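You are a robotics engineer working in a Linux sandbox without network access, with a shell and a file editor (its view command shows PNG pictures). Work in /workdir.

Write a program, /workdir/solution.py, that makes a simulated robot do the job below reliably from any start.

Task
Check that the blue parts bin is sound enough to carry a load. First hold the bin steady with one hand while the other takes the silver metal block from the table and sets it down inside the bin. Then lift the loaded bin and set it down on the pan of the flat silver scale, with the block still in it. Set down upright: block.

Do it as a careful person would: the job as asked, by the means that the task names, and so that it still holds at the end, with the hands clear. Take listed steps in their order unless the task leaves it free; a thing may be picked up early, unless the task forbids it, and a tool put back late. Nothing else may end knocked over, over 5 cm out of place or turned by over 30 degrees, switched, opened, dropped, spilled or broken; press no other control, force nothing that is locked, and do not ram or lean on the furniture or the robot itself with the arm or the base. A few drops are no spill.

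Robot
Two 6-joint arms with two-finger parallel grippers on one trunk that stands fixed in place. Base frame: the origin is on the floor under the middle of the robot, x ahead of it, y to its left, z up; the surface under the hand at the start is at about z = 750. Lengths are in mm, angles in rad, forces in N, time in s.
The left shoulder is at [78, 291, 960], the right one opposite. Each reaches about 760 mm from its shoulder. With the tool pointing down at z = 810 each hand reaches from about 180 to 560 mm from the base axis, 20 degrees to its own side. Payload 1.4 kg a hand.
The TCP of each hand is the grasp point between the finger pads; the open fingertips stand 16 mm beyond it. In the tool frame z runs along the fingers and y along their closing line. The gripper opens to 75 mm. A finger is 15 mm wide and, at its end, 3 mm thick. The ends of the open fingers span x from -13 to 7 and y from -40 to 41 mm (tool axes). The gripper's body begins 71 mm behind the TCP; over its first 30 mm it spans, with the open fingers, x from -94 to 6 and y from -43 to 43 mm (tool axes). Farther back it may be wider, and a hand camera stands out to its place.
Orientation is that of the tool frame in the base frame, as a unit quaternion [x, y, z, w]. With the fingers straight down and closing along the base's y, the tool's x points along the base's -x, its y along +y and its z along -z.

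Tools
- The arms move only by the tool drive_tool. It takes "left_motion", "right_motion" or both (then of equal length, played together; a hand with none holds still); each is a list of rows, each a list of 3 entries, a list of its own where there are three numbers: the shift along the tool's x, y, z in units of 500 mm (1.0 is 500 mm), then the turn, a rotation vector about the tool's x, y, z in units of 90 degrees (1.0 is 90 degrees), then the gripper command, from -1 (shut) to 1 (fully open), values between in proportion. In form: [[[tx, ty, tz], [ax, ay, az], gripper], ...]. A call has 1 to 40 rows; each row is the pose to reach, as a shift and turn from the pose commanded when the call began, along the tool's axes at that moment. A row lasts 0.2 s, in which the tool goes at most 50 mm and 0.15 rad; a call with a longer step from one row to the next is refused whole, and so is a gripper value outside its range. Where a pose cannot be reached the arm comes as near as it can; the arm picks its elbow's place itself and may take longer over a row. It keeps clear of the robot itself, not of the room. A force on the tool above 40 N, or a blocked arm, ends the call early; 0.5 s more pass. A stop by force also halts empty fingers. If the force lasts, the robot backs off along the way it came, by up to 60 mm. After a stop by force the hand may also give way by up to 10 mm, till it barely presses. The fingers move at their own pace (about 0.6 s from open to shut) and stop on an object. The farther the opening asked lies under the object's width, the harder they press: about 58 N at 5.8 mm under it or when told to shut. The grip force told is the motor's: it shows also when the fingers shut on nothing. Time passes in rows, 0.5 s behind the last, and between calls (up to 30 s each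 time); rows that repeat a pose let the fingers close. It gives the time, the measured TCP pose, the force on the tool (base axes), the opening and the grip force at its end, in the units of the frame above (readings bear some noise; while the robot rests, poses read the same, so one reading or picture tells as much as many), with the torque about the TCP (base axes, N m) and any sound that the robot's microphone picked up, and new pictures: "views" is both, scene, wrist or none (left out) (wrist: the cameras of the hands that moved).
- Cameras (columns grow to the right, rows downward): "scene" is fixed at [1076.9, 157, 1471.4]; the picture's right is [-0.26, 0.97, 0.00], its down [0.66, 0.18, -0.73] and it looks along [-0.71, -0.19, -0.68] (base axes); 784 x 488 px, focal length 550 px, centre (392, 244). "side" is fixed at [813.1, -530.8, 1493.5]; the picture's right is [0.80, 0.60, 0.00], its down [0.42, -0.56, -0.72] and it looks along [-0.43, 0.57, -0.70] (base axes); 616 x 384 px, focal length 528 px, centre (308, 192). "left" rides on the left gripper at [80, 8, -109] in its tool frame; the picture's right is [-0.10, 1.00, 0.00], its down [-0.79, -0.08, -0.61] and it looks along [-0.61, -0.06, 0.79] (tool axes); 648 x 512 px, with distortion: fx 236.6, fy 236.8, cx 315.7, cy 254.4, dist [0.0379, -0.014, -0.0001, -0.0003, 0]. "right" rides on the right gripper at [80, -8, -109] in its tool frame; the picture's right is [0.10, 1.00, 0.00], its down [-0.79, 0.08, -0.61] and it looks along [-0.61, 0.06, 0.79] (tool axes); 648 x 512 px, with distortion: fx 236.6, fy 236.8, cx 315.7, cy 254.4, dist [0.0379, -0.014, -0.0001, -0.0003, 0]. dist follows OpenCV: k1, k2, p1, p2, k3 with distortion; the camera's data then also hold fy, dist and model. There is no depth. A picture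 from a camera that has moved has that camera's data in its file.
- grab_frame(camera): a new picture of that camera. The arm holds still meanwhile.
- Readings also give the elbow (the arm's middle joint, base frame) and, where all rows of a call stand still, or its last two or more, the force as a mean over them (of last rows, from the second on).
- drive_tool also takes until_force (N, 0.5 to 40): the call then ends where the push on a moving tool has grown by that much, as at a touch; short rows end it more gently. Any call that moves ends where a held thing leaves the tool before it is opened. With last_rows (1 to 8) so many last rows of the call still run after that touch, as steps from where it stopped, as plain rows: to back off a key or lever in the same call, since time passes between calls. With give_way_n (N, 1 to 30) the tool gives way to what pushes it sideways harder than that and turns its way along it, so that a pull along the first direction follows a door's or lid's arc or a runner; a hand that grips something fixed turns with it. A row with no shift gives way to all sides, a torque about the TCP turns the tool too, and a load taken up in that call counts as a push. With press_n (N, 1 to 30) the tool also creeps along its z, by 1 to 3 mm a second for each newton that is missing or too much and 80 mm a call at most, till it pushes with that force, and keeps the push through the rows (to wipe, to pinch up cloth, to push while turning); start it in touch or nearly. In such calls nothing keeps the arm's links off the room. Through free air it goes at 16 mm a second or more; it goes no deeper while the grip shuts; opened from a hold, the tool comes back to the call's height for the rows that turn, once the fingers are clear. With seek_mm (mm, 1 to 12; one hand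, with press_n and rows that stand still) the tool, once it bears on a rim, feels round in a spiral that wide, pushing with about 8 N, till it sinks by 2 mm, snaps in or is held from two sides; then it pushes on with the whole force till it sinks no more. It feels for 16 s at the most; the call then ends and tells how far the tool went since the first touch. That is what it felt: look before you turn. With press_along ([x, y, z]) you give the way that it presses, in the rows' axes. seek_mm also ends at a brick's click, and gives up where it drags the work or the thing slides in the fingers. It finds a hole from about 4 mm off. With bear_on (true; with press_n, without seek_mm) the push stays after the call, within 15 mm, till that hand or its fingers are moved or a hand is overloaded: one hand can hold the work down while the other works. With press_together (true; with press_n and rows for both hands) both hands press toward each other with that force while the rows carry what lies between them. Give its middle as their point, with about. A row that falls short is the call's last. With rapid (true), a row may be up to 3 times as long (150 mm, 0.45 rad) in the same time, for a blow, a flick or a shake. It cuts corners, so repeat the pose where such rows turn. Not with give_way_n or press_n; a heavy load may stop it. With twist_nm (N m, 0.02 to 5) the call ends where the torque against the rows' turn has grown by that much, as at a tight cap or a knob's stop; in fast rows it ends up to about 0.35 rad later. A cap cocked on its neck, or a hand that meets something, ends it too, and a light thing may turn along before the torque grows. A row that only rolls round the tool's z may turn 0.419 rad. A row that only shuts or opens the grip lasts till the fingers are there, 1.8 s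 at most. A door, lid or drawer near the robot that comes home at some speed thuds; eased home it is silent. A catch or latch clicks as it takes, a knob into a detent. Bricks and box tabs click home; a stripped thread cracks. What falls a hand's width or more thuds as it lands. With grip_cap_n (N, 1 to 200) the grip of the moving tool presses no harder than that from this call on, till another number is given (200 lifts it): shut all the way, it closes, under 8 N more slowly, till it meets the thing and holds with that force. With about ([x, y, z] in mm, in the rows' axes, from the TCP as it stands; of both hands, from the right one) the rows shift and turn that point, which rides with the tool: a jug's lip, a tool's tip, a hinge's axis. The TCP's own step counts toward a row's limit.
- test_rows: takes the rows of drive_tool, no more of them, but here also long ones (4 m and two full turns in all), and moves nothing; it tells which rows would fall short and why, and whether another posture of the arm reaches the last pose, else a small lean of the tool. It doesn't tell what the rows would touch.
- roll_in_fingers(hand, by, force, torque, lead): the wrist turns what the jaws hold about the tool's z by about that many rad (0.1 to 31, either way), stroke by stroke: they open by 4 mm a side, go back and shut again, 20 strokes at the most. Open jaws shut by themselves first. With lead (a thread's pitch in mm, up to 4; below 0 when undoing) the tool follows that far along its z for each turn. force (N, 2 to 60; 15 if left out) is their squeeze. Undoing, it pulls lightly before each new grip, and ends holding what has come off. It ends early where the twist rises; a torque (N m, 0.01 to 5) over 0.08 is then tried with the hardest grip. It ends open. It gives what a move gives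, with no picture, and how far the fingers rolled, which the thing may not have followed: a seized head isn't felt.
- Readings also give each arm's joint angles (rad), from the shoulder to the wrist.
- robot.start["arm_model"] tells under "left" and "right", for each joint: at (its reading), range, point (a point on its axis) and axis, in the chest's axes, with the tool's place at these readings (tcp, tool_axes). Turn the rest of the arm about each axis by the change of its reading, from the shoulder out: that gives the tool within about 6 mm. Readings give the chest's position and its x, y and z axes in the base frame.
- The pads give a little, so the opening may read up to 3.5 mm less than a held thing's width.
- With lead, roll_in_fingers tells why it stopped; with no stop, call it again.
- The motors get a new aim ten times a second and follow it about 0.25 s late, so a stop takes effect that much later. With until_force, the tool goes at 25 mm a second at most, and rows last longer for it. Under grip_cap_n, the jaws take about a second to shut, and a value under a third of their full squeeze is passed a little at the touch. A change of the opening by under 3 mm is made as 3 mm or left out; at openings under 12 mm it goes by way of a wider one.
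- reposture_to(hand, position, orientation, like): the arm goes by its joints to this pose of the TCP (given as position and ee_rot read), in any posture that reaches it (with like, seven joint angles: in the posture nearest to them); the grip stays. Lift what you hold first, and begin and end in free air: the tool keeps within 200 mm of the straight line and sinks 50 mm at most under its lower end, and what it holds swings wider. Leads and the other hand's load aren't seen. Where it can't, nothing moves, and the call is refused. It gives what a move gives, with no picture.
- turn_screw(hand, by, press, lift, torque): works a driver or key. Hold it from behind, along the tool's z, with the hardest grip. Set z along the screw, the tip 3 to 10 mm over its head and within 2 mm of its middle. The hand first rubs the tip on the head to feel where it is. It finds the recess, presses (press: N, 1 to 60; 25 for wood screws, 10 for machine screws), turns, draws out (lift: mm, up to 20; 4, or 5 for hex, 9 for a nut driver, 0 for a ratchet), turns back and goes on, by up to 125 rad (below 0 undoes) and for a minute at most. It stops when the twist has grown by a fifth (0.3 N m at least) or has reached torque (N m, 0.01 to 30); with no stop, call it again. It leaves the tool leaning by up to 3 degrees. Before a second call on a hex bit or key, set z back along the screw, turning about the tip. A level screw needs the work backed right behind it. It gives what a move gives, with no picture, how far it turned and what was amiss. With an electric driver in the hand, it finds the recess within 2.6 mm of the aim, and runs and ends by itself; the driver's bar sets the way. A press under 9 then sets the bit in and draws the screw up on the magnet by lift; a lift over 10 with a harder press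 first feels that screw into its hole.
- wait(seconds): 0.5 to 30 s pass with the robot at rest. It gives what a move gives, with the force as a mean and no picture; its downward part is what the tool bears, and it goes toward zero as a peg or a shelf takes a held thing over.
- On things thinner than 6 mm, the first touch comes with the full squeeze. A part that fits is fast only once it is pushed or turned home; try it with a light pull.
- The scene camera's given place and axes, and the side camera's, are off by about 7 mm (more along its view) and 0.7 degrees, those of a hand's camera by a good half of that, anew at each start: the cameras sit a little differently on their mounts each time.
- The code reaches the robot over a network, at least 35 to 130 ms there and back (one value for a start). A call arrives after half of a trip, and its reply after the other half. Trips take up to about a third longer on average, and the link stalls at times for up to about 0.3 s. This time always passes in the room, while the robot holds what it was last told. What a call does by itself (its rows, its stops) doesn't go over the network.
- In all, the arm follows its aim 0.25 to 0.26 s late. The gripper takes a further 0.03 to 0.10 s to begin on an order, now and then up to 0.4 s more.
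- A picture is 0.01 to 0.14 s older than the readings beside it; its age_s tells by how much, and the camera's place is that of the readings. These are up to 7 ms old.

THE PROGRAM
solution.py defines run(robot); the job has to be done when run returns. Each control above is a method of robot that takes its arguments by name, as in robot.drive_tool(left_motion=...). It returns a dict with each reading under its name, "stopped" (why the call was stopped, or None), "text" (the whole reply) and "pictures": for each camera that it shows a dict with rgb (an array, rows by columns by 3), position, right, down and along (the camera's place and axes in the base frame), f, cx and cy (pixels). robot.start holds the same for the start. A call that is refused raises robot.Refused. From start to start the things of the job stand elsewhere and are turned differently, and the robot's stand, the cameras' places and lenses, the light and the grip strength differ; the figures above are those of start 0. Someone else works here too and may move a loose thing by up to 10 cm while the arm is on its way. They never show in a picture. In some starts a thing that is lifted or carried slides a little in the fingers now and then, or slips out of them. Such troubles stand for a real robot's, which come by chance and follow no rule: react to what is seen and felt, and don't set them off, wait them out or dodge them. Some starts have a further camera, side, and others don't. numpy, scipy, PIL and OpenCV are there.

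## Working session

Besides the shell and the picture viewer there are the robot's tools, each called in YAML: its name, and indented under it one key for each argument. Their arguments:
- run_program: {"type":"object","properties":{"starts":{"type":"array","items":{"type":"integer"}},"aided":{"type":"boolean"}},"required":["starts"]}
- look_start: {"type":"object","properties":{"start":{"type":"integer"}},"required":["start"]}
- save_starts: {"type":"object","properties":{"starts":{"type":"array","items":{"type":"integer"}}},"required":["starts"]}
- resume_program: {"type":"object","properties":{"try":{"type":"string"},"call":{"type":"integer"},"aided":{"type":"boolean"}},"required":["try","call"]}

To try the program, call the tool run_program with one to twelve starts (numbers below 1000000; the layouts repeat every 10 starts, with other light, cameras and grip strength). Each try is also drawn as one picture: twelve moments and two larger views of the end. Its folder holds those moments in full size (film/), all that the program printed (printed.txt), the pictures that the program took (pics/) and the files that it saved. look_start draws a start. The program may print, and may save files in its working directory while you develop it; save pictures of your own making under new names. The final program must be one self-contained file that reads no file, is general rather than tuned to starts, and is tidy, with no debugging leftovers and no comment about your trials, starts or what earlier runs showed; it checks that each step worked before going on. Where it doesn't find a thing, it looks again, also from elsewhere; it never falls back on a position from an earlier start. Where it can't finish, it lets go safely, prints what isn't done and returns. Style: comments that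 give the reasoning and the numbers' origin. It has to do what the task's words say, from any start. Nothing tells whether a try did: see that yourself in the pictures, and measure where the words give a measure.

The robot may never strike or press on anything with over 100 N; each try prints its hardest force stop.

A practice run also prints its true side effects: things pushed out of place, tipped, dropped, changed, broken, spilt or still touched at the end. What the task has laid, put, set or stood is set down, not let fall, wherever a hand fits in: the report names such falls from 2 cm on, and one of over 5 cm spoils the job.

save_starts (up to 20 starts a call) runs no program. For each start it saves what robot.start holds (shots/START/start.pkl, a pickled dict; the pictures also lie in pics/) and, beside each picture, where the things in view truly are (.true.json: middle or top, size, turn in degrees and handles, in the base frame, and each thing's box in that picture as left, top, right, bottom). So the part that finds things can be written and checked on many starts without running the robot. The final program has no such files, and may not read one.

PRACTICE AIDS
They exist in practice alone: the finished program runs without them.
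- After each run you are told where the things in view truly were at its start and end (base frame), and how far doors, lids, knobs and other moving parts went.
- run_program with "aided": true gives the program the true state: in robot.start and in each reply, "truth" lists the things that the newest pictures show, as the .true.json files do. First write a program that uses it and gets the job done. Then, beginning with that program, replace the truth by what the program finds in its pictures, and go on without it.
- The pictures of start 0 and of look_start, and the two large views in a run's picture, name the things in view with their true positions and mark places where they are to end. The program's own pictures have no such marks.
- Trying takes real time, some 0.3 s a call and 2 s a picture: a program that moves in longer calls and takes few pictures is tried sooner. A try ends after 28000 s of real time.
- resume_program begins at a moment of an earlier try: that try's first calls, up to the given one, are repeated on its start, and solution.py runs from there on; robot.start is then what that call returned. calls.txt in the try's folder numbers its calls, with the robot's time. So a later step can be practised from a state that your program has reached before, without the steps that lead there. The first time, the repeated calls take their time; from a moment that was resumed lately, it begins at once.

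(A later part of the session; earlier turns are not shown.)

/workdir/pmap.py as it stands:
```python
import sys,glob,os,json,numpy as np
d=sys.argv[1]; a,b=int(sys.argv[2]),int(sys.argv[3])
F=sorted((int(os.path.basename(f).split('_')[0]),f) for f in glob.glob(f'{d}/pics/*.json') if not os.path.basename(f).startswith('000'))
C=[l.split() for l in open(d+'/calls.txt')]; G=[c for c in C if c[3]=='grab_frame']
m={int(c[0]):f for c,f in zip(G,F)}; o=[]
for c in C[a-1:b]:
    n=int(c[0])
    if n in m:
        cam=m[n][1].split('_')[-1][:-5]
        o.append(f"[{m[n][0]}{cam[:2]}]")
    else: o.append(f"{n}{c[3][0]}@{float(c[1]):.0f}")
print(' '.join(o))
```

run_program:
  starts: [110,111,112,113,114,115,116,117,118,119]

```text
start 110: the program ran to its end; ended at 108 s after 108 calls; force stops 0; side effects: none; picture: runs/028_start110/film.png
truly, at the start (base frame, mm): blue parts bin middle [491.0, -40.0, 812.0], turned -103.0 degrees; short test block middle [273.0, -114.0, 787.0], turned 56.0 degrees; cover bin top [491.0, -40.0, 754.0], turned -103.0 degrees; parts scale pan top [677.0, 143.0, 768.0], turned -135.0 degrees; usb stick middle [316.0, -340.0, 754.0], turned -65.0 degrees; speed dial middle [488.0, -350.0, 804.0], turned to 70.0 degrees (shut 0.0, open 70.0); probe button middle [517.0, -319.0, 798.0], slid to -0.0 (shut 0.0, open 3.0); down button middle [538.0, -293.0, 798.0], slid to -0.0 (shut 0.0, open 3.0); power switch middle [573.0, -264.0, 798.0], turned to 20.0 degrees (shut 0.0, open 20.0); cycle button middle [539.0, -337.0, 798.0], slid to -0.0 (shut 0.0, open 3.0); up button middle [560.0, -311.0, 798.0], slid to -0.0 (shut 0.0, open 3.0); parts scale tare button middle [565.0, 178.0, 769.0], slid to -0.0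 (shut 0.0, open 2.0); jog box middle [558.0, -330.0, 773.0], turned -129.0 degrees; emergency stop middle [534.0, -387.0, 815.0], slid to 0.0 (shut 0.0, open 7.0); parts scale middle [665.0, 156.0, 759.0], turned -135.0 degrees
truly, at the end (base frame, mm): blue parts bin middle [681.0, 134.0, 830.0], turned -51.0 degrees; short test block middle [716.0, 159.0, 809.0], turned 114.0 degrees; cover bin top [681.0, 134.0, 772.0], turned -51.0 degrees; parts scale pan top [677.0, 143.0, 768.0], turned -135.0 degrees; usb stick middle [316.0, -340.0, 754.0], turned -65.0 degrees; speed dial middle [488.0, -350.0, 804.0], turned to 70.0 degrees (shut 0.0, open 70.0); probe button middle [517.0, -319.0, 798.0], slid to -0.0 (shut 0.0, open 3.0); emergency stop middle [534.0, -387.0, 815.0], slid to 0.0 (shut 0.0, open 7.0); down button middle [538.0, -293.0, 798.0], slid to -0.0 (shut 0.0, open 3.0); cycle button middle [539.0, -337.0, 798.0], slid to -0.0 (shut 0.0, open 3.0); up button middle [560.0, -311.0, 798.0], slid to -0.0 (shut 0.0, open 3.0); jog box middle [558.0, -330.0, 773.0], turned -129.0 degrees; power switch middle [573.0, -264.0, 798.0], turned to 20.0 degrees (shut 0.0, open 20.0); parts scale tare button middle [565.0, 178.0, 769.0], slid to -0.0 (shut 0.0, open 2.0); parts scale middle [665.0, 156.0, 759.0], turned -135.0 degrees
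truly, parts that move: speed dial turns from 0 (shut) to 70 (open) degrees: 70 at the start, 70 to 70 on the way, 70 at the end; probe button slides from 0 (shut) to 3 (open) mm: -0 at the start, -0 to -0 on the way, -0 at the end; down button slides from 0 (shut) to 3 (open) mm: -0 at the start, -0 to -0 on the way, -0 at the end; power switch turns from 0 (shut) to 20 (open) degrees: 20 at the start, 20 to 20 on the way, 20 at the end; cycle button slides from 0 (shut) to 3 (open) mm: -0 at the start, -0 to -0 on the way, -0 at the end; up button slides from 0 (shut) to 3 (open) mm: -0 at the start, -0 to -0 on the way, -0 at the end; parts scale tare button slides from 0 (shut) to 2 (open) mm: -0 at the start, -0 to -0 on the way, -0 at the end; emergency stop slides from 0 (shut) to 7 (open) mm: 0 at the start, 0 to 0 on the way, 0 at the end
Done: the bin stands on the scale's pan with the block upright in it.

start 111: the program ran to its end; ended at 111 s after 109 calls; force stops 0; side effects: none; picture: runs/028_start111/film.png
truly, at the start (base frame, mm): blue parts bin middle [523.0, 33.0, 812.0], turned 21.0 degrees; short test block middle [269.0, -54.0, 787.0], turned -87.0 degrees; cover bin top [523.0, 33.0, 754.0], turned 21.0 degrees; parts scale pan top [677.0, 214.0, 768.0], turned -135.0 degrees; usb stick middle [316.0, -269.0, 754.0], turned -65.0 degrees; speed dial middle [488.0, -279.0, 804.0], turned to 70.0 degrees (shut 0.0, open 70.0); probe button middle [517.0, -248.0, 798.0], slid to -0.0 (shut 0.0, open 3.0); down button middle [538.0, -223.0, 798.0], slid to -0.0 (shut 0.0, open 3.0); cycle button middle [539.0, -266.0, 798.0], slid to -0.0 (shut 0.0, open 3.0); power switch middle [573.0, -193.0, 798.0], turned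 to 20.0 degrees (shut 0.0, open 20.0); up button middle [560.0, -241.0, 798.0], slid to -0.0 (shut 0.0, open 3.0); emergency stop middle [534.0, -317.0, 815.0], slid to 0.0 (shut 0.0, open 7.0); jog box middle [558.0, -259.0, 773.0], turned -129.0 degrees; parts scale tare button middle [565.0, 248.0, 769.0], slid to -0.0 (shut 0.0, open 2.0)
truly, at the end (base frame, mm): blue parts bin middle [686.0, 220.0, 830.0], turned 17.0 degrees; short test block middle [710.0, 155.0, 809.0], turned -161.0 degrees; speed dial middle [488.0, -279.0, 804.0], turned to 70.0 degrees (shut 0.0, open 70.0); usb stick middle [316.0, -269.0, 754.0], turned -65.0 degrees; emergency stop middle [534.0, -317.0, 815.0], slid to 0.0 (shut 0.0, open 7.0); probe button middle [517.0, -248.0, 798.0], slid to -0.0 (shut 0.0, open 3.0); cycle button middle [539.0, -266.0, 798.0], slid to -0.0 (shut 0.0, open 3.0); down button middle [538.0, -223.0, 798.0], slid to -0.0 (shut 0.0, open 3.0); up button middle [560.0, -241.0, 798.0], slid to -0.0 (shut 0.0, open 3.0); jog box middle [558.0, -259.0, 773.0], turned -129.0 degrees; parts scale tare button middle [565.0, 248.0, 769.0], slid to -0.0 (shut 0.0, open 2.0); power switch middle [573.0, -193.0, 798.0], turned to 20.0 degrees (shut 0.0, open 20.0); parts scale middle [665.0, 226.0, 759.0], turned -135.0 degrees
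truly, parts that move: speed dial turns from 0 (shut) to 70 (open) degrees: 70 at the start, 70 to 70 on the way, 70 at the end; probe button slides from 0 (shut) to 3 (open) mm: -0 at the start, -0 to -0 on the way, -0 at the end; down button slides from 0 (shut) to 3 (open) mm: -0 at the start, -0 to -0 on the way, -0 at the end; cycle button slides from 0 (shut) to 3 (open) mm: -0 at the start, -0 to -0 on the way, -0 at the end; power switch turns from 0 (shut) to 20 (open) degrees: 20 at the start, 20 to 20 on the way, 20 at the end; up button slides from 0 (shut) to 3 (open) mm: -0 at the start, -0 to -0 on the way, -0 at the end; emergency stop slides from 0 (shut) to 7 (open) mm: 0 at the start, 0 to 0 on the way, 0 at the end; parts scale tare button slides from 0 (shut) to 2 (open) mm: -0 at the start, -0 to -0 on the way, -0 at the end
Done: the bin stands on the scale's pan with the block upright in it.

start 112: the program ran to its end; ended at 120 s after 118 calls; force stops 0; side effects: none; picture: runs/028_start112/film.png
truly, at the start (base frame, mm): blue parts bin middle [557.0, -27.0, 812.0], turned 28.0 degrees; short test block middle [474.0, -175.0, 787.0], turned -11.0 degrees; cover bin top [557.0, -27.0, 754.0], turned 28.0 degrees; parts scale pan top [713.0, 107.0, 768.0], turned -135.0 degrees; usb stick middle [352.0, -375.0, 754.0], turned -65.0 degrees; parts scale tare button middle [600.0, 142.0, 769.0], slid to -0.0 (shut 0.0, open 2.0); speed dial middle [523.0, -385.0, 804.0], turned to 70.0 degrees (shut 0.0, open 70.0); down button middle [573.0, -329.0, 798.0], slid to -0.0 (shut 0.0, open 3.0); probe button middle [552.0, -354.0, 798.0], slid to -0.0 (shut 0.0, open 3.0); power switch middle [608.0, -300.0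, 798.0], turned to 20.0 degrees (shut 0.0, open 20.0); up button middle [595.0, -347.0, 798.0], slid to -0.0 (shut 0.0, open 3.0); cycle button middle [575.0, -373.0, 798.0], slid to -0.0 (shut 0.0, open 3.0); jog box middle [593.0, -366.0, 773.0], turned -129.0 degrees; emergency stop middle [569.0, -423.0, 815.0], slid to 0.0 (shut 0.0, open 7.0)
truly, at the end (base frame, mm): blue parts bin middle [727.0, 123.0, 830.0], turned 27.0 degrees; short test block middle [753.0, 87.0, 809.0], turned 25.0 degrees; usb stick middle [352.0, -375.0, 754.0], turned -65.0 degrees; speed dial middle [523.0, -385.0, 804.0], turned to 70.0 degrees (shut 0.0, open 70.0); probe button middle [552.0, -354.0, 798.0], slid to -0.0 (shut 0.0, open 3.0); down button middle [573.0, -329.0, 798.0], slid to -0.0 (shut 0.0, open 3.0); emergency stop middle [569.0, -423.0, 815.0], slid to 0.0 (shut 0.0, open 7.0); cycle button middle [575.0, -373.0, 798.0], slid to -0.0 (shut 0.0, open 3.0); up button middle [595.0, -347.0, 798.0], slid to -0.0 (shut 0.0, open 3.0); power switch middle [608.0, -300.0, 798.0], turned to 20.0 degrees (shut 0.0, open 20.0); jog box middle [593.0, -366.0, 773.0], turned -129.0 degrees; parts scale tare button middle [600.0, 142.0, 769.0], slid to -0.0 (shut 0.0, open 2.0)
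truly, parts that move: parts scale tare button slides from 0 (shut) to 2 (open) mm: -0 at the start, -0 to -0 on the way, -0 at the end; speed dial turns from 0 (shut) to 70 (open) degrees: 70 at the start, 70 to 70 on the way, 70 at the end; down button slides from 0 (shut) to 3 (open) mm: -0 at the start, -0 to -0 on the way, -0 at the end; probe button slides from 0 (shut) to 3 (open) mm: -0 at the start, -0 to -0 on the way, -0 at the end; power switch turns from 0 (shut) to 20 (open) degrees: 20 at the start, 20 to 20 on the way, 20 at the end; up button slides from 0 (shut) to 3 (open) mm: -0 at the start, -0 to -0 on the way, -0 at the end; cycle button slides from 0 (shut) to 3 (open) mm: -0 at the start, -0 to -0 on the way, -0 at the end; emergency stop slides from 0 (shut) to 7 (open) mm: 0 at the start, 0 to 0 on the way, 0 at the end
Done: the bin stands on the scale's pan with the block upright in it.

start 113: the program ran to its end; ended at 129 s after 119 calls; force stops 0; side effects: none; picture: runs/028_start113/film.png
truly, at the start (base frame, mm): blue parts bin middle [413.0, -61.0, 812.0], turned -160.0 degrees; short test block middle [228.0, -272.0, 787.0], turned 118.0 degrees; cover bin top [413.0, -61.0, 754.0], turned -160.0 degrees; parts scale pan top [677.0, 72.0, 768.0], turned -135.0 degrees; usb stick middle [316.0, -411.0, 754.0], turned -65.0 degrees; speed dial middle [488.0, -421.0, 804.0], turned to 70.0 degrees (shut 0.0, open 70.0); probe button middle [517.0, -390.0, 798.0], slid to -0.0 (shut 0.0, open 3.0); down button middle [538.0, -364.0, 798.0], slid to -0.0 (shut 0.0, open 3.0); power switch middle [573.0, -335.0, 798.0], turned to 20.0 degrees (shut 0.0, open 20.0); cycle button middle [539.0, -408.0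, 798.0], slid to -0.0 (shut 0.0, open 3.0); up button middle [560.0, -382.0, 798.0], slid to -0.0 (shut 0.0, open 3.0); emergency stop middle [534.0, -458.0, 815.0], slid to 0.0 (shut 0.0, open 7.0); jog box middle [558.0, -401.0, 773.0], turned -129.0 degrees; parts scale tare button middle [565.0, 107.0, 769.0], slid to -0.0 (shut 0.0, open 2.0)
truly, at the end (base frame, mm): blue parts bin middle [689.0, 77.0, 830.0], turned -163.0 degrees; short test block middle [694.0, 15.0, 809.0], turned -117.0 degrees; cover bin top [689.0, 77.0, 772.0], turned -163.0 degrees; parts scale pan top [677.0, 72.0, 768.0], turned -135.0 degrees; usb stick middle [316.0, -411.0, 754.0], turned -65.0 degrees; speed dial middle [488.0, -421.0, 804.0], turned to 70.0 degrees (shut 0.0, open 70.0); probe button middle [517.0, -390.0, 798.0], slid to -0.0 (shut 0.0, open 3.0); down button middle [538.0, -364.0, 798.0], slid to -0.0 (shut 0.0, open 3.0); cycle button middle [539.0, -408.0, 798.0], slid to -0.0 (shut 0.0, open 3.0); emergency stop middle [534.0, -458.0, 815.0], slid to 0.0 (shut 0.0, open 7.0); up button middle [560.0, -382.0, 798.0], slid to -0.0 (shut 0.0, open 3.0); power switch middle [573.0, -335.0, 798.0], turned to 20.0 degrees (shut 0.0, open 20.0); jog box middle [558.0, -401.0, 773.0], turned -129.0 degrees; parts scale tare button middle [565.0, 107.0, 769.0], slid to -0.0 (shut 0.0, open 2.0)
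truly, parts that move: speed dial turns from 0 (shut) to 70 (open) degrees: 70 at the start, 70 to 70 on the way, 70 at the end; probe button slides from 0 (shut) to 3 (open) mm: -0 at the start, -0 to -0 on the way, -0 at the end; down button slides from 0 (shut) to 3 (open) mm: -0 at the start, -0 to -0 on the way, -0 at the end; power switch turns from 0 (shut) to 20 (open) degrees: 20 at the start, 20 to 20 on the way, 20 at the end; cycle button slides from 0 (shut) to 3 (open) mm: -0 at the start, -0 to -0 on the way, -0 at the end; up button slides from 0 (shut) to 3 (open) mm: -0 at the start, -0 to -0 on the way, -0 at the end; emergency stop slides from 0 (shut) to 7 (open) mm: 0 at the start, 0 to 0 on the way, 0 at the end; parts scale tare button slides from 0 (shut) to 2 (open) mm: -0 at the start, -0 to -0 on the way, -0 at the end
Done: the bin stands on the scale's pan with the block upright in it.

start 114: the program ran to its end; ended at 106 s after 105 calls; force stops 0; side effects: none; picture: runs/028_start114/film.png
truly, at the start (base frame, mm): blue parts bin middle [491.0, -57.0, 812.0], turned 77.0 degrees; short test block middle [359.0, -187.0, 787.0], turned -56.0 degrees; cover bin top [491.0, -57.0, 754.0], turned 77.0 degrees; parts scale pan top [677.0, 143.0, 768.0], turned -135.0 degrees; usb stick middle [316.0, -340.0, 754.0], turned -65.0 degrees; speed dial middle [488.0, -350.0, 804.0], turned to 70.0 degrees (shut 0.0, open 70.0); probe button middle [517.0, -319.0, 798.0], slid to -0.0 (shut 0.0, open 3.0); down button middle [538.0, -293.0, 798.0], slid to -0.0 (shut 0.0, open 3.0); cycle button middle [539.0, -337.0, 798.0], slid to -0.0 (shut 0.0, open 3.0); power switch middle [573.0, -264.0, 798.0],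 turned to 20.0 degrees (shut 0.0, open 20.0); up button middle [560.0, -312.0, 798.0], slid to -0.0 (shut 0.0, open 3.0); emergency stop middle [534.0, -387.0, 815.0], slid to 0.0 (shut 0.0, open 7.0); jog box middle [558.0, -330.0, 773.0], turned -129.0 degrees; parts scale tare button middle [565.0, 177.0, 769.0], slid to -0.0 (shut 0.0, open 2.0)
truly, at the end (base frame, mm): blue parts bin middle [682.0, 137.0, 830.0], turned 138.0 degrees; short test block middle [707.0, 168.0, 809.0], turned 33.0 degrees; parts scale pan top [677.0, 143.0, 768.0], turned -135.0 degrees; usb stick middle [316.0, -340.0, 754.0], turned -65.0 degrees; speed dial middle [488.0, -350.0, 804.0], turned to 70.0 degrees (shut 0.0, open 70.0); probe button middle [517.0, -319.0, 798.0], slid to -0.0 (shut 0.0, open 3.0); emergency stop middle [534.0, -387.0, 815.0], slid to 0.0 (shut 0.0, open 7.0); down button middle [538.0, -293.0, 798.0], slid to -0.0 (shut 0.0, open 3.0); cycle button middle [539.0, -337.0, 798.0], slid to -0.0 (shut 0.0, open 3.0); up button middle [560.0, -312.0, 798.0], slid to -0.0 (shut 0.0, open 3.0); jog box middle [558.0, -330.0, 773.0], turned -129.0 degrees; power switch middle [573.0, -264.0, 798.0], turned to 20.0 degrees (shut 0.0, open 20.0); parts scale tare button middle [565.0, 177.0, 769.0], slid to -0.0 (shut 0.0, open 2.0); parts scale middle [665.0, 156.0, 759.0], turned -135.0 degrees
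truly, parts that move: speed dial turns from 0 (shut) to 70 (open) degrees: 70 at the start, 70 to 70 on the way, 70 at the end; probe button slides from 0 (shut) to 3 (open) mm: -0 at the start, -0 to -0 on the way, -0 at the end; down button slides from 0 (shut) to 3 (open) mm: -0 at the start, -0 to -0 on the way, -0 at the end; cycle button slides from 0 (shut) to 3 (open) mm: -0 at the start, -0 to -0 on the way, -0 at the end; power switch turns from 0 (shut) to 20 (open) degrees: 20 at the start, 20 to 20 on the way, 20 at the end; up button slides from 0 (shut) to 3 (open) mm: -0 at the start, -0 to -0 on the way, -0 at the end; emergency stop slides from 0 (shut) to 7 (open) mm: 0 at the start, 0 to 0 on the way, 0 at the end; parts scale tare button slides from 0 (shut) to 2 (open) mm: -0 at the start, -0 to -0 on the way, -0 at the end
Done: the bin stands on the scale's pan with the block upright in it.

start 115: the program ran to its end; ended at 128 s after 130 calls; force stops 0; side effects: none; picture: runs/028_start115/film.png
truly, at the start (base frame, mm): blue parts bin middle [438.0, -13.0, 812.0], turned -115.0 degrees; short test block middle [259.0, -96.0, 787.0], turned -86.0 degrees; parts scale pan top [677.0, 143.0, 768.0], turned -135.0 degrees; usb stick middle [316.0, -340.0, 754.0], turned -65.0 degrees; parts scale tare button middle [565.0, 178.0, 769.0], slid to -0.0 (shut 0.0, open 2.0); speed dial middle [488.0, -350.0, 804.0], turned to 70.0 degrees (shut 0.0, open 70.0); probe button middle [517.0, -319.0, 798.0], slid to -0.0 (shut 0.0, open 3.0); down button middle [538.0, -293.0, 798.0], slid to -0.0 (shut 0.0, open 3.0); power switch middle [573.0, -264.0, 798.0], turned to 20.0 degrees (shut 0.0, open 20.0);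 cycle button middle [539.0, -337.0, 798.0], slid to -0.0 (shut 0.0, open 3.0); up button middle [560.0, -311.0, 798.0], slid to -0.0 (shut 0.0, open 3.0); jog box middle [558.0, -330.0, 773.0], turned -129.0 degrees; emergency stop middle [534.0, -387.0, 815.0], slid to 0.0 (shut 0.0, open 7.0); parts scale middle [665.0, 156.0, 759.0], turned -135.0 degrees
truly, at the end (base frame, mm): blue parts bin middle [682.0, 135.0, 830.0], turned -42.0 degrees; short test block middle [710.0, 165.0, 809.0], turned -58.0 degrees; cover bin top [682.0, 135.0, 772.0], turned -42.0 degrees; speed dial middle [488.0, -350.0, 804.0], turned to 70.0 degrees (shut 0.0, open 70.0); usb stick middle [316.0, -340.0, 754.0], turned -65.0 degrees; probe button middle [517.0, -319.0, 798.0], slid to -0.0 (shut 0.0, open 3.0); emergency stop middle [534.0, -387.0, 815.0], slid to 0.0 (shut 0.0, open 7.0); down button middle [538.0, -293.0, 798.0], slid to -0.0 (shut 0.0, open 3.0); cycle button middle [539.0, -337.0, 798.0], slid to -0.0 (shut 0.0, open 3.0); up button middle [560.0, -311.0, 798.0], slid to -0.0 (shut 0.0, open 3.0); jog box middle [558.0, -330.0, 773.0], turned -129.0 degrees; power switch middle [573.0, -264.0, 798.0], turned to 20.0 degrees (shut 0.0, open 20.0); parts scale tare button middle [565.0, 178.0, 769.0], slid to -0.0 (shut 0.0, open 2.0); parts scale middle [665.0, 156.0, 759.0], turned -135.0 degrees
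truly, parts that move: parts scale tare button slides from 0 (shut) to 2 (open) mm: -0 at the start, -0 to -0 on the way, -0 at the end; speed dial turns from 0 (shut) to 70 (open) degrees: 70 at the start, 70 to 70 on the way, 70 at the end; probe button slides from 0 (shut) to 3 (open) mm: -0 at the start, -0 to -0 on the way, -0 at the end; down button slides from 0 (shut) to 3 (open) mm: -0 at the start, -0 to -0 on the way, -0 at the end; power switch turns from 0 (shut) to 20 (open) degrees: 20 at the start, 20 to 20 on the way, 20 at the end; cycle button slides from 0 (shut) to 3 (open) mm: -0 at the start, -0 to -0 on the way, -0 at the end; up button slides from 0 (shut) to 3 (open) mm: -0 at the start, -0 to -0 on the way, -0 at the end; emergency stop slides from 0 (shut) to 7 (open) mm: 0 at the start, 0 to 0 on the way, 0 at the end
Trouble: the right hand does not see the block.
Done: the bin stands on the scale's pan with the block upright in it.

start 116: the program ran to its end; ended at 134 s after 126 calls; force stops 0; side effects: none; picture: runs/028_start116/film.png
truly, at the start (base frame, mm): blue parts bin middle [467.0, 5.0, 812.0], turned 36.0 degrees; short test block middle [269.0, -102.0, 787.0], turned -166.0 degrees; cover bin top [467.0, 5.0, 754.0], turned 36.0 degrees; parts scale pan top [677.0, 143.0, 768.0], turned -135.0 degrees; usb stick middle [316.0, -340.0, 754.0], turned -65.0 degrees; parts scale tare button middle [565.0, 177.0, 769.0], slid to -0.0 (shut 0.0, open 2.0); down button middle [538.0, -293.0, 798.0], slid to -0.0 (shut 0.0, open 3.0); probe button middle [517.0, -319.0, 798.0], slid to -0.0 (shut 0.0, open 3.0); speed dial middle [488.0, -350.0, 804.0], turned to 70.0 degrees (shut 0.0,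 open 70.0); power switch middle [573.0, -264.0, 798.0], turned to 20.0 degrees (shut 0.0, open 20.0); up button middle [560.0, -312.0, 798.0], slid to -0.0 (shut 0.0, open 3.0); cycle button middle [539.0, -337.0, 798.0], slid to -0.0 (shut 0.0, open 3.0); jog box middle [558.0, -330.0, 773.0], turned -129.0 degrees; emergency stop middle [534.0, -387.0, 815.0], slid to 0.0 (shut 0.0, open 7.0); parts scale middle [665.0, 156.0, 759.0], turned -135.0 degrees
truly, at the end (base frame, mm): blue parts bin middle [684.0, 137.0, 830.0], turned 138.0 degrees; short test block middle [725.0, 163.0, 809.0], turned -149.0 degrees; usb stick middle [316.0, -340.0, 754.0], turned -65.0 degrees; speed dial middle [488.0, -350.0, 804.0], turned to 70.0 degrees (shut 0.0, open 70.0); probe button middle [517.0, -319.0, 798.0], slid to -0.0 (shut 0.0, open 3.0); emergency stop middle [534.0, -387.0, 815.0], slid to 0.0 (shut 0.0, open 7.0); down button middle [538.0, -293.0, 798.0], slid to -0.0 (shut 0.0, open 3.0); cycle button middle [539.0, -337.0, 798.0], slid to -0.0 (shut 0.0, open 3.0); up button middle [560.0, -312.0, 798.0], slid to -0.0 (shut 0.0, open 3.0); jog box middle [558.0, -330.0, 773.0], turned -129.0 degrees; power switch middle [573.0, -264.0, 798.0], turned to 20.0 degrees (shut 0.0, open 20.0); parts scale tare button middle [565.0, 177.0, 769.0], slid to -0.0 (shut 0.0, open 2.0); parts scale middle [665.0, 156.0, 759.0], turned -135.0 degrees
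truly, parts that move: parts scale tare button slides from 0 (shut) to 2 (open) mm: -0 at the start, -0 to -0 on the way, -0 at the end; down button slides from 0 (shut) to 3 (open) mm: -0 at the start, -0 to -0 on the way, -0 at the end; probe button slides from 0 (shut) to 3 (open) mm: -0 at the start, -0 to -0 on the way, -0 at the end; speed dial turns from 0 (shut) to 70 (open) degrees: 70 at the start, 70 to 70 on the way, 70 at the end; power switch turns from 0 (shut) to 20 (open) degrees: 20 at the start, 20 to 20 on the way, 20 at the end; up button slides from 0 (shut) to 3 (open) mm: -0 at the start, -0 to -0 on the way, -0 at the end; cycle button slides from 0 (shut) to 3 (open) mm: -0 at the start, -0 to -0 on the way, -0 at the end; emergency stop slides from 0 (shut) to 7 (open) mm: 0 at the start, 0 to 0 on the way, 0 at the end
Done: the bin stands on the scale's pan with the block upright in it.

start 117: the program ran to its end; ended at 217 s after 181 calls; force stops 0; side effects: none; picture: runs/028_start117/film.png
truly, at the start (base frame, mm): blue parts bin middle [440.0, -71.0, 812.0], turned -97.0 degrees; short test block middle [486.0, -202.0, 787.0], turned 49.0 degrees; cover bin top [440.0, -71.0, 754.0], turned -97.0 degrees; parts scale pan top [578.0, 180.0, 768.0], turned -90.0 degrees; parts scale tare button middle [474.0, 125.0, 769.0], slid to -0.0 (shut 0.0, open 2.0); parts scale middle [560.0, 180.0, 759.0], turned -90.0 degrees
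truly, at the end (base frame, mm): blue parts bin middle [576.0, 181.0, 830.0], turned -137.0 degrees; short test block middle [605.0, 149.0, 809.0], turned 132.0 degrees; cover bin top [576.0, 181.0, 772.0], turned -137.0 degrees; parts scale pan top [578.0, 180.0, 768.0], turned -90.0 degrees; parts scale tare button middle [474.0, 125.0, 769.0], slid to -0.0 (shut 0.0, open 2.0); parts scale middle [560.0, 180.0, 759.0], turned -90.0 degrees; usb stick middle [664.0, -417.0, 754.0], turned -20.0 degrees
truly, parts that move: parts scale tare button slides from 0 (shut) to 2 (open) mm: -0 at the start, -0 to -0 on the way, -0 at the end; power switch turns from 0 (shut) to 20 (open) degrees: 20 at the start, 20 to 20 on the way, 20 at the end; down button slides from 0 (shut) to 3 (open) mm: -0 at the start, -0 to -0 on the way, -0 at the end; speed dial turns from 0 (shut) to 70 (open) degrees: 70 at the start, 70 to 70 on the way, 70 at the end; probe button slides from 0 (shut) to 3 (open) mm: -0 at the start, -0 to -0 on the way, -0 at the end; cycle button slides from 0 (shut) to 3 (open) mm: -0 at the start, -0 to -0 on the way, -0 at the end; up button slides from 0 (shut) to 3 (open) mm: -0 at the start, -0 to -0 on the way, -0 at the end; emergency stop slides from 0 (shut) to 7 (open) mm: 0 at the start, 0 to 0 on the way, 0 at the end
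Done: the bin stands on the scale's pan with the block upright in it.

start 118: the program ran to its end; ended at 115 s after 118 calls; force stops 0; side effects: none; picture: runs/028_start118/film.png
truly, at the start (base frame, mm): blue parts bin middle [445.0, -28.0, 812.0], turned -158.0 degrees; short test block middle [316.0, -151.0, 787.0], turned -83.0 degrees; cover bin top [445.0, -28.0, 754.0], turned -158.0 degrees; parts scale pan top [713.0, 108.0, 768.0], turned -135.0 degrees; usb stick middle [352.0, -375.0, 754.0], turned -65.0 degrees; parts scale tare button middle [600.0, 142.0, 769.0], slid to -0.0 (shut 0.0, open 2.0); speed dial middle [523.0, -385.0, 804.0], turned to 70.0 degrees (shut 0.0, open 70.0); probe button middle [552.0, -354.0, 798.0], slid to -0.0 (shut 0.0, open 3.0); down button middle [573.0, -329.0, 798.0], slid to -0.0 (shut 0.0, open 3.0); power switch middle [609.0, -299.0, 798.0], turned to 20.0 degrees (shut 0.0, open 20.0); cycle button middle [575.0, -372.0, 798.0], slid to -0.0 (shut 0.0, open 3.0); up button middle [595.0, -347.0, 798.0], slid to -0.0 (shut 0.0, open 3.0); jog box middle [593.0, -366.0, 773.0], turned -129.0 degrees; emergency stop middle [569.0, -423.0, 815.0], slid to 0.0 (shut 0.0, open 7.0); parts scale middle [700.0, 120.0, 759.0], turned -135.0 degrees
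truly, at the end (base frame, mm): blue parts bin middle [722.0, 110.0, 830.0], turned -161.0 degrees; short test block middle [741.0, 94.0, 809.0], turned -160.0 degrees; usb stick middle [352.0, -375.0, 754.0], turned -65.0 degrees; speed dial middle [523.0, -385.0, 804.0], turned to 70.0 degrees (shut 0.0, open 70.0); probe button middle [552.0, -354.0, 798.0], slid to -0.0 (shut 0.0, open 3.0); down button middle [573.0, -329.0, 798.0], slid to -0.0 (shut 0.0, open 3.0); cycle button middle [575.0, -372.0, 798.0], slid to -0.0 (shut 0.0, open 3.0); emergency stop middle [569.0, -423.0, 815.0], slid to 0.0 (shut 0.0, open 7.0); up button middle [595.0, -347.0, 798.0], slid to -0.0 (shut 0.0, open 3.0); power switch middle [609.0, -299.0, 798.0], turned to 20.0 degrees (shut 0.0, open 20.0); jog box middle [593.0, -366.0, 773.0], turned -129.0 degrees; parts scale tare button middle [600.0, 142.0, 769.0], slid to -0.0 (shut 0.0, open 2.0)
truly, parts that move: parts scale tare button slides from 0 (shut) to 2 (open) mm: -0 at the start, -0 to -0 on the way, -0 at the end; speed dial turns from 0 (shut) to 70 (open) degrees: 70 at the start, 70 to 70 on the way, 70 at the end; probe button slides from 0 (shut) to 3 (open) mm: -0 at the start, -0 to -0 on the way, -0 at the end; down button slides from 0 (shut) to 3 (open) mm: -0 at the start, -0 to -0 on the way, -0 at the end; power switch turns from 0 (shut) to 20 (open) degrees: 20 at the start, 20 to 20 on the way, 20 at the end; cycle button slides from 0 (shut) to 3 (open) mm: -0 at the start, -0 to -0 on the way, -0 at the end; up button slides from 0 (shut) to 3 (open) mm: -0 at the start, -0 to -0 on the way, -0 at the end; emergency stop slides from 0 (shut) to 7 (open) mm: 0 at the start, 0 to 0 on the way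, 0 at the end
Done: the bin stands on the scale's pan with the block upright in it.

start 119: the program ran to its end; ended at 135 s after 119 calls; force stops 0; side effects: none; picture: runs/028_start119/film.png
truly, at the start (base frame, mm): blue parts bin middle [474.0, 4.0, 812.0], turned -132.0 degrees; short test block middle [313.0, -159.0, 787.0], turned -174.0 degrees; cover bin top [474.0, 4.0, 754.0], turned -132.0 degrees; parts scale pan top [677.0, 143.0, 768.0], turned -135.0 degrees; usb stick middle [316.0, -340.0, 754.0], turned -65.0 degrees; parts scale tare button middle [565.0, 177.0, 769.0], slid to -0.0 (shut 0.0, open 2.0); speed dial middle [488.0, -350.0, 804.0], turned to 70.0 degrees (shut 0.0, open 70.0); probe button middle [517.0, -319.0, 798.0], slid to -0.0 (shut 0.0, open 3.0); down button middle [538.0, -293.0, 798.0], slid to -0.0 (shut 0.0, open 3.0); power switch middle [573.0, -264.0, 798.0], turned to 20.0 degrees (shut 0.0, open 20.0); cycle button middle [539.0, -337.0, 798.0], slid to -0.0 (shut 0.0, open 3.0); up button middle [560.0, -312.0, 798.0], slid to -0.0 (shut 0.0, open 3.0); jog box middle [558.0, -330.0, 773.0], turned -129.0 degrees; emergency stop middle [534.0, -387.0, 815.0], slid to 0.0 (shut 0.0, open 7.0); parts scale middle [665.0, 156.0, 759.0], turned -135.0 degrees
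truly, at the end (base frame, mm): blue parts bin middle [685.0, 150.0, 830.0], turned -165.0 degrees; short test block middle [696.0, 106.0, 809.0], turned 104.0 degrees; cover bin top [685.0, 150.0, 772.0], turned -165.0 degrees; speed dial middle [488.0, -350.0, 804.0], turned to 70.0 degrees (shut 0.0, open 70.0); usb stick middle [316.0, -340.0, 754.0], turned -65.0 degrees; probe button middle [517.0, -319.0, 798.0], slid to -0.0 (shut 0.0, open 3.0); emergency stop middle [534.0, -387.0, 815.0], slid to 0.0 (shut 0.0, open 7.0); down button middle [538.0, -293.0, 798.0], slid to -0.0 (shut 0.0, open 3.0); cycle button middle [539.0, -337.0, 798.0], slid to -0.0 (shut 0.0, open 3.0); up button middle [560.0, -312.0, 798.0], slid to -0.0 (shut 0.0, open 3.0); power switch middle [573.0, -264.0, 798.0], turned to 20.0 degrees (shut 0.0, open 20.0); jog box middle [558.0, -330.0, 773.0], turned -129.0 degrees; parts scale tare button middle [565.0, 177.0, 769.0], slid to -0.0 (shut 0.0, open 2.0); parts scale middle [665.0, 156.0, 759.0], turned -135.0 degrees
truly, parts that move: parts scale tare button slides from 0 (shut) to 2 (open) mm: -0 at the start, -0 to -0 on the way, -0 at the end; speed dial turns from 0 (shut) to 70 (open) degrees: 70 at the start, 70 to 70 on the way, 70 at the end; probe button slides from 0 (shut) to 3 (open) mm: -0 at the start, -0 to -0 on the way, -0 at the end; down button slides from 0 (shut) to 3 (open) mm: -0 at the start, -0 to -0 on the way, -0 at the end; power switch turns from 0 (shut) to 20 (open) degrees: 20 at the start, 20 to 20 on the way, 20 at the end; cycle button slides from 0 (shut) to 3 (open) mm: -0 at the start, -0 to -0 on the way, -0 at the end; up button slides from 0 (shut) to 3 (open) mm: -0 at the start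, -0 to -0 on the way, -0 at the end; emergency stop slides from 0 (shut) to 7 (open) mm: 0 at the start, 0 to 0 on the way, 0 at the end
Done: the bin stands on the scale's pan with the block upright in it.
```

```bash
cd /workdir && ls runs/028_start117 runs/028_start117/film && cat film.py && python3 - <<'EOF'
import cv2,numpy as np
ims=[]
for s in range(110,120):
    im=cv2.imread(f'runs/028_start{s}/film.png'); t=im[600:1000,0:640].copy()
    t=cv2.resize(t,(480,300),interpolation=cv2.INTER_AREA); cv2.putText(t,str(s),(5,290),0,0.8,(0,0,255),2); ims.append(t)
ims+= [np.zeros_like(ims[0])]*2
cv2.imwrite('v/ends.png',np.vstack([np.hstack(ims[i:i+3]) for i in range(0,12,3)]))
EOF
```

```text
runs/028_start117:
calls.txt
film
film.png
pics
printed.txt
solution.py

runs/028_start117/film:
00_0s.png
01_21s.png
02_35s.png
03_55s.png
04_87s.png
05_96s.png
06_122s.png
07_152s.png
08_169s.png
09_188s.png
10_203s.png
11_217s.png
import sys,glob,cv2,numpy as np,os
d,cam,a,b,cols,w=sys.argv[1],sys.argv[2],int(sys.argv[3]),int(sys.argv[4]),int(sys.argv[5]),int(sys.argv[6]); step=int(sys.argv[7]) if len(sys.argv)>7 else 1
F=sorted((int(os.path.basename(f).split('_')[0]),f) for f in glob.glob(f'{d}/pics/*_{cam}.png'))
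F=[x for x in F if a<=x[0]<=b][::step]; ims=[]
for n,f in F:
    im=cv2.imread(f); im=cv2.resize(im,(w,round(w*im.shape[0]/im.shape[1])),interpolation=cv2.INTER_AREA); cv2.putText(im,str(n),(3,16),0,.55,(0,255,255),2); ims.append(im)
h=ims[0].shape[0]; rows=-(-len(ims)//cols); G=np.zeros((rows*h,cols*w,3),np.uint8)
for k,i in enumerate(ims): G[k//cols*h:k//cols*h+h,k%cols*w:k%cols*w+w]=i
cv2.imwrite('v/film.png',G); print([n for n,_ in F])
```

View /workdir/v/ends.png

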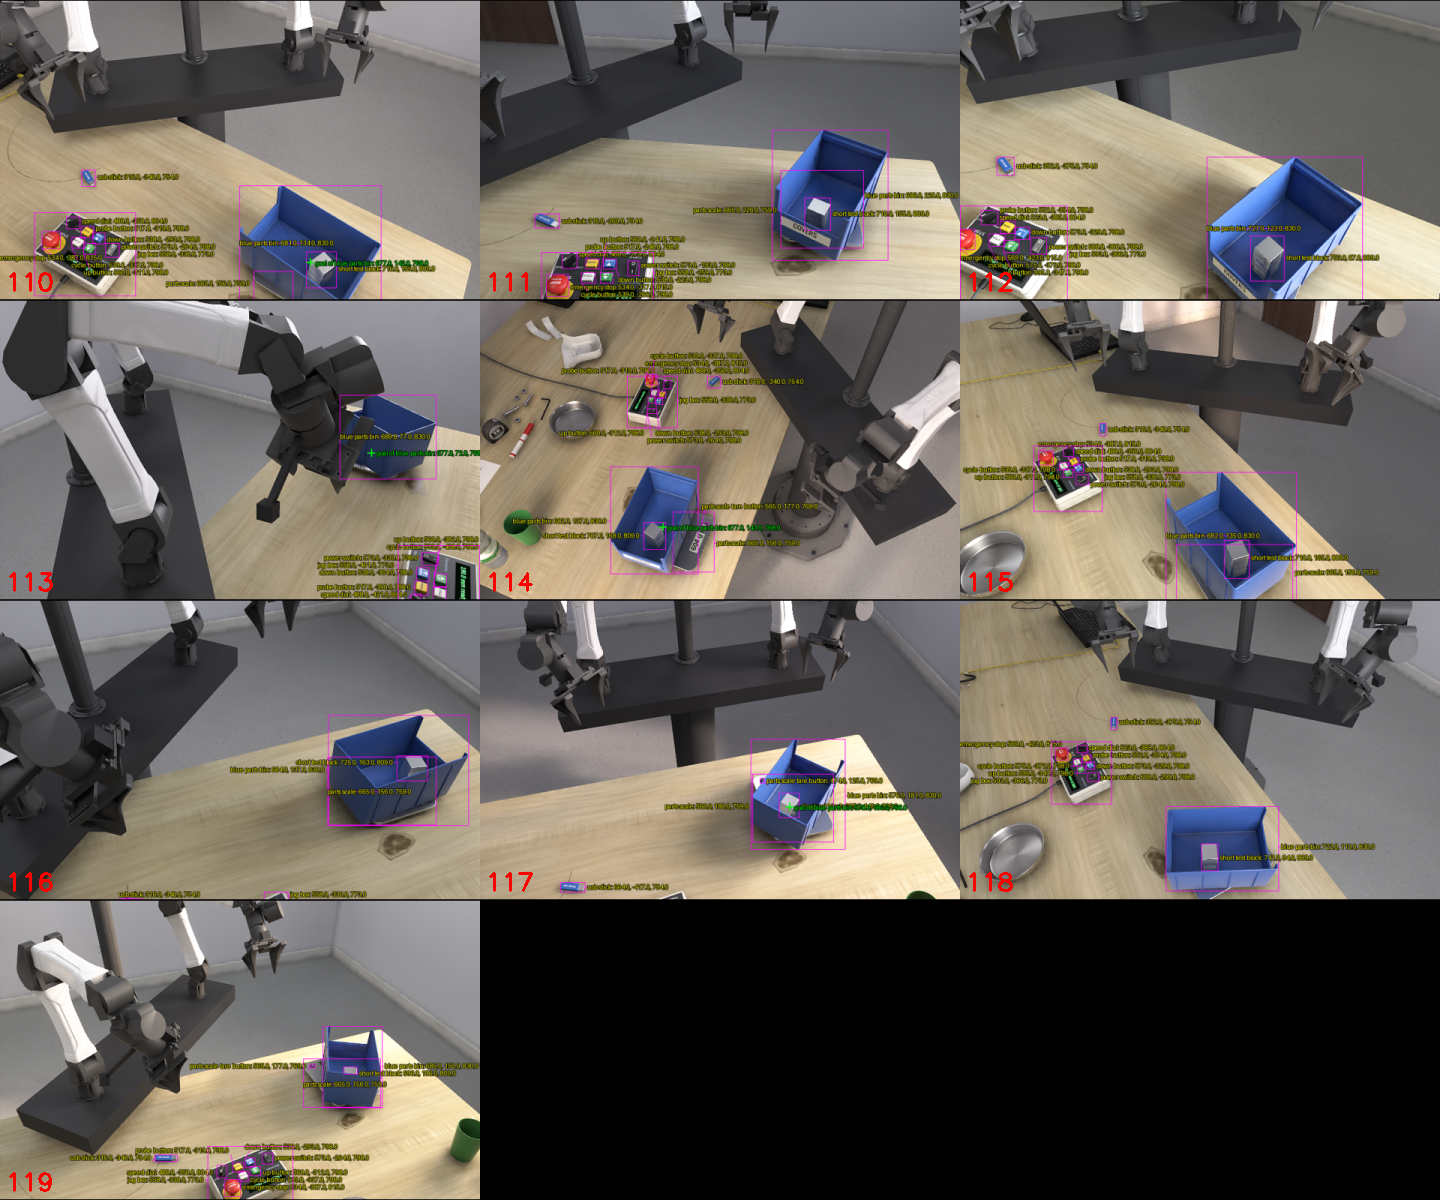

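View /workdir/runs/028_start117/film.png

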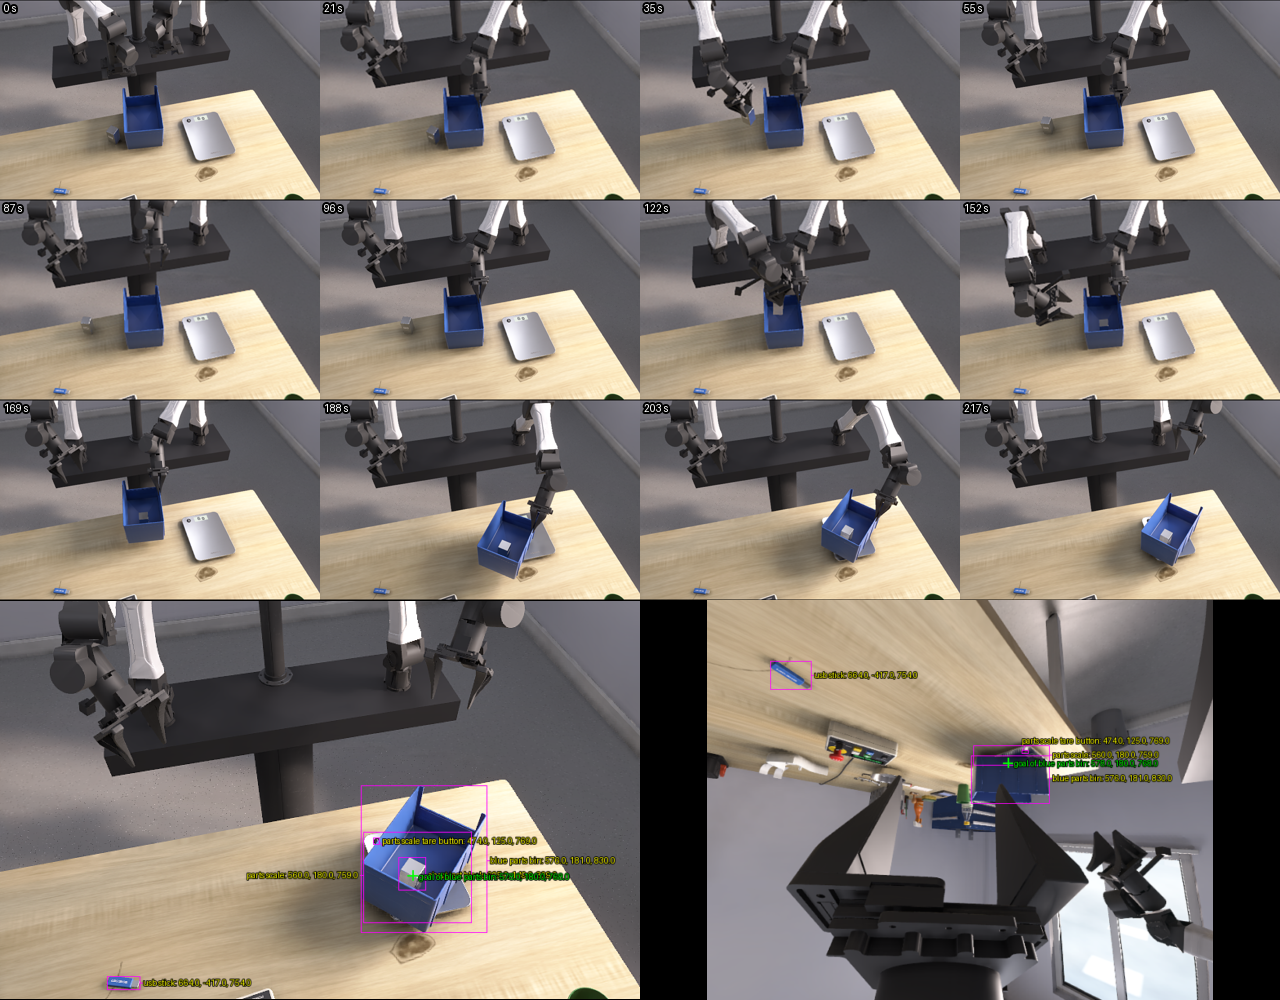

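```bash
cd /workdir && export OMP_NUM_THREADS=1 OPENBLAS_NUM_THREADS=1 && python3 pmap.py runs/028_start115 1 50 | cut -c1-140 | head -60; python3 film.py runs/028_start115 right 1 45 4 360
```

```text
1d@8 2r@9 3d@12 [5sc] [6si] [7le] 7d@16 [9sc] [10si] [11le] 11d@18 12d@21 13d@22 14d@24 [17sc] [18si] [19ri] 18d@28 [21sc] [22si] [23ri] 22d
[19, 23, 27, 34, 39, 43]
```

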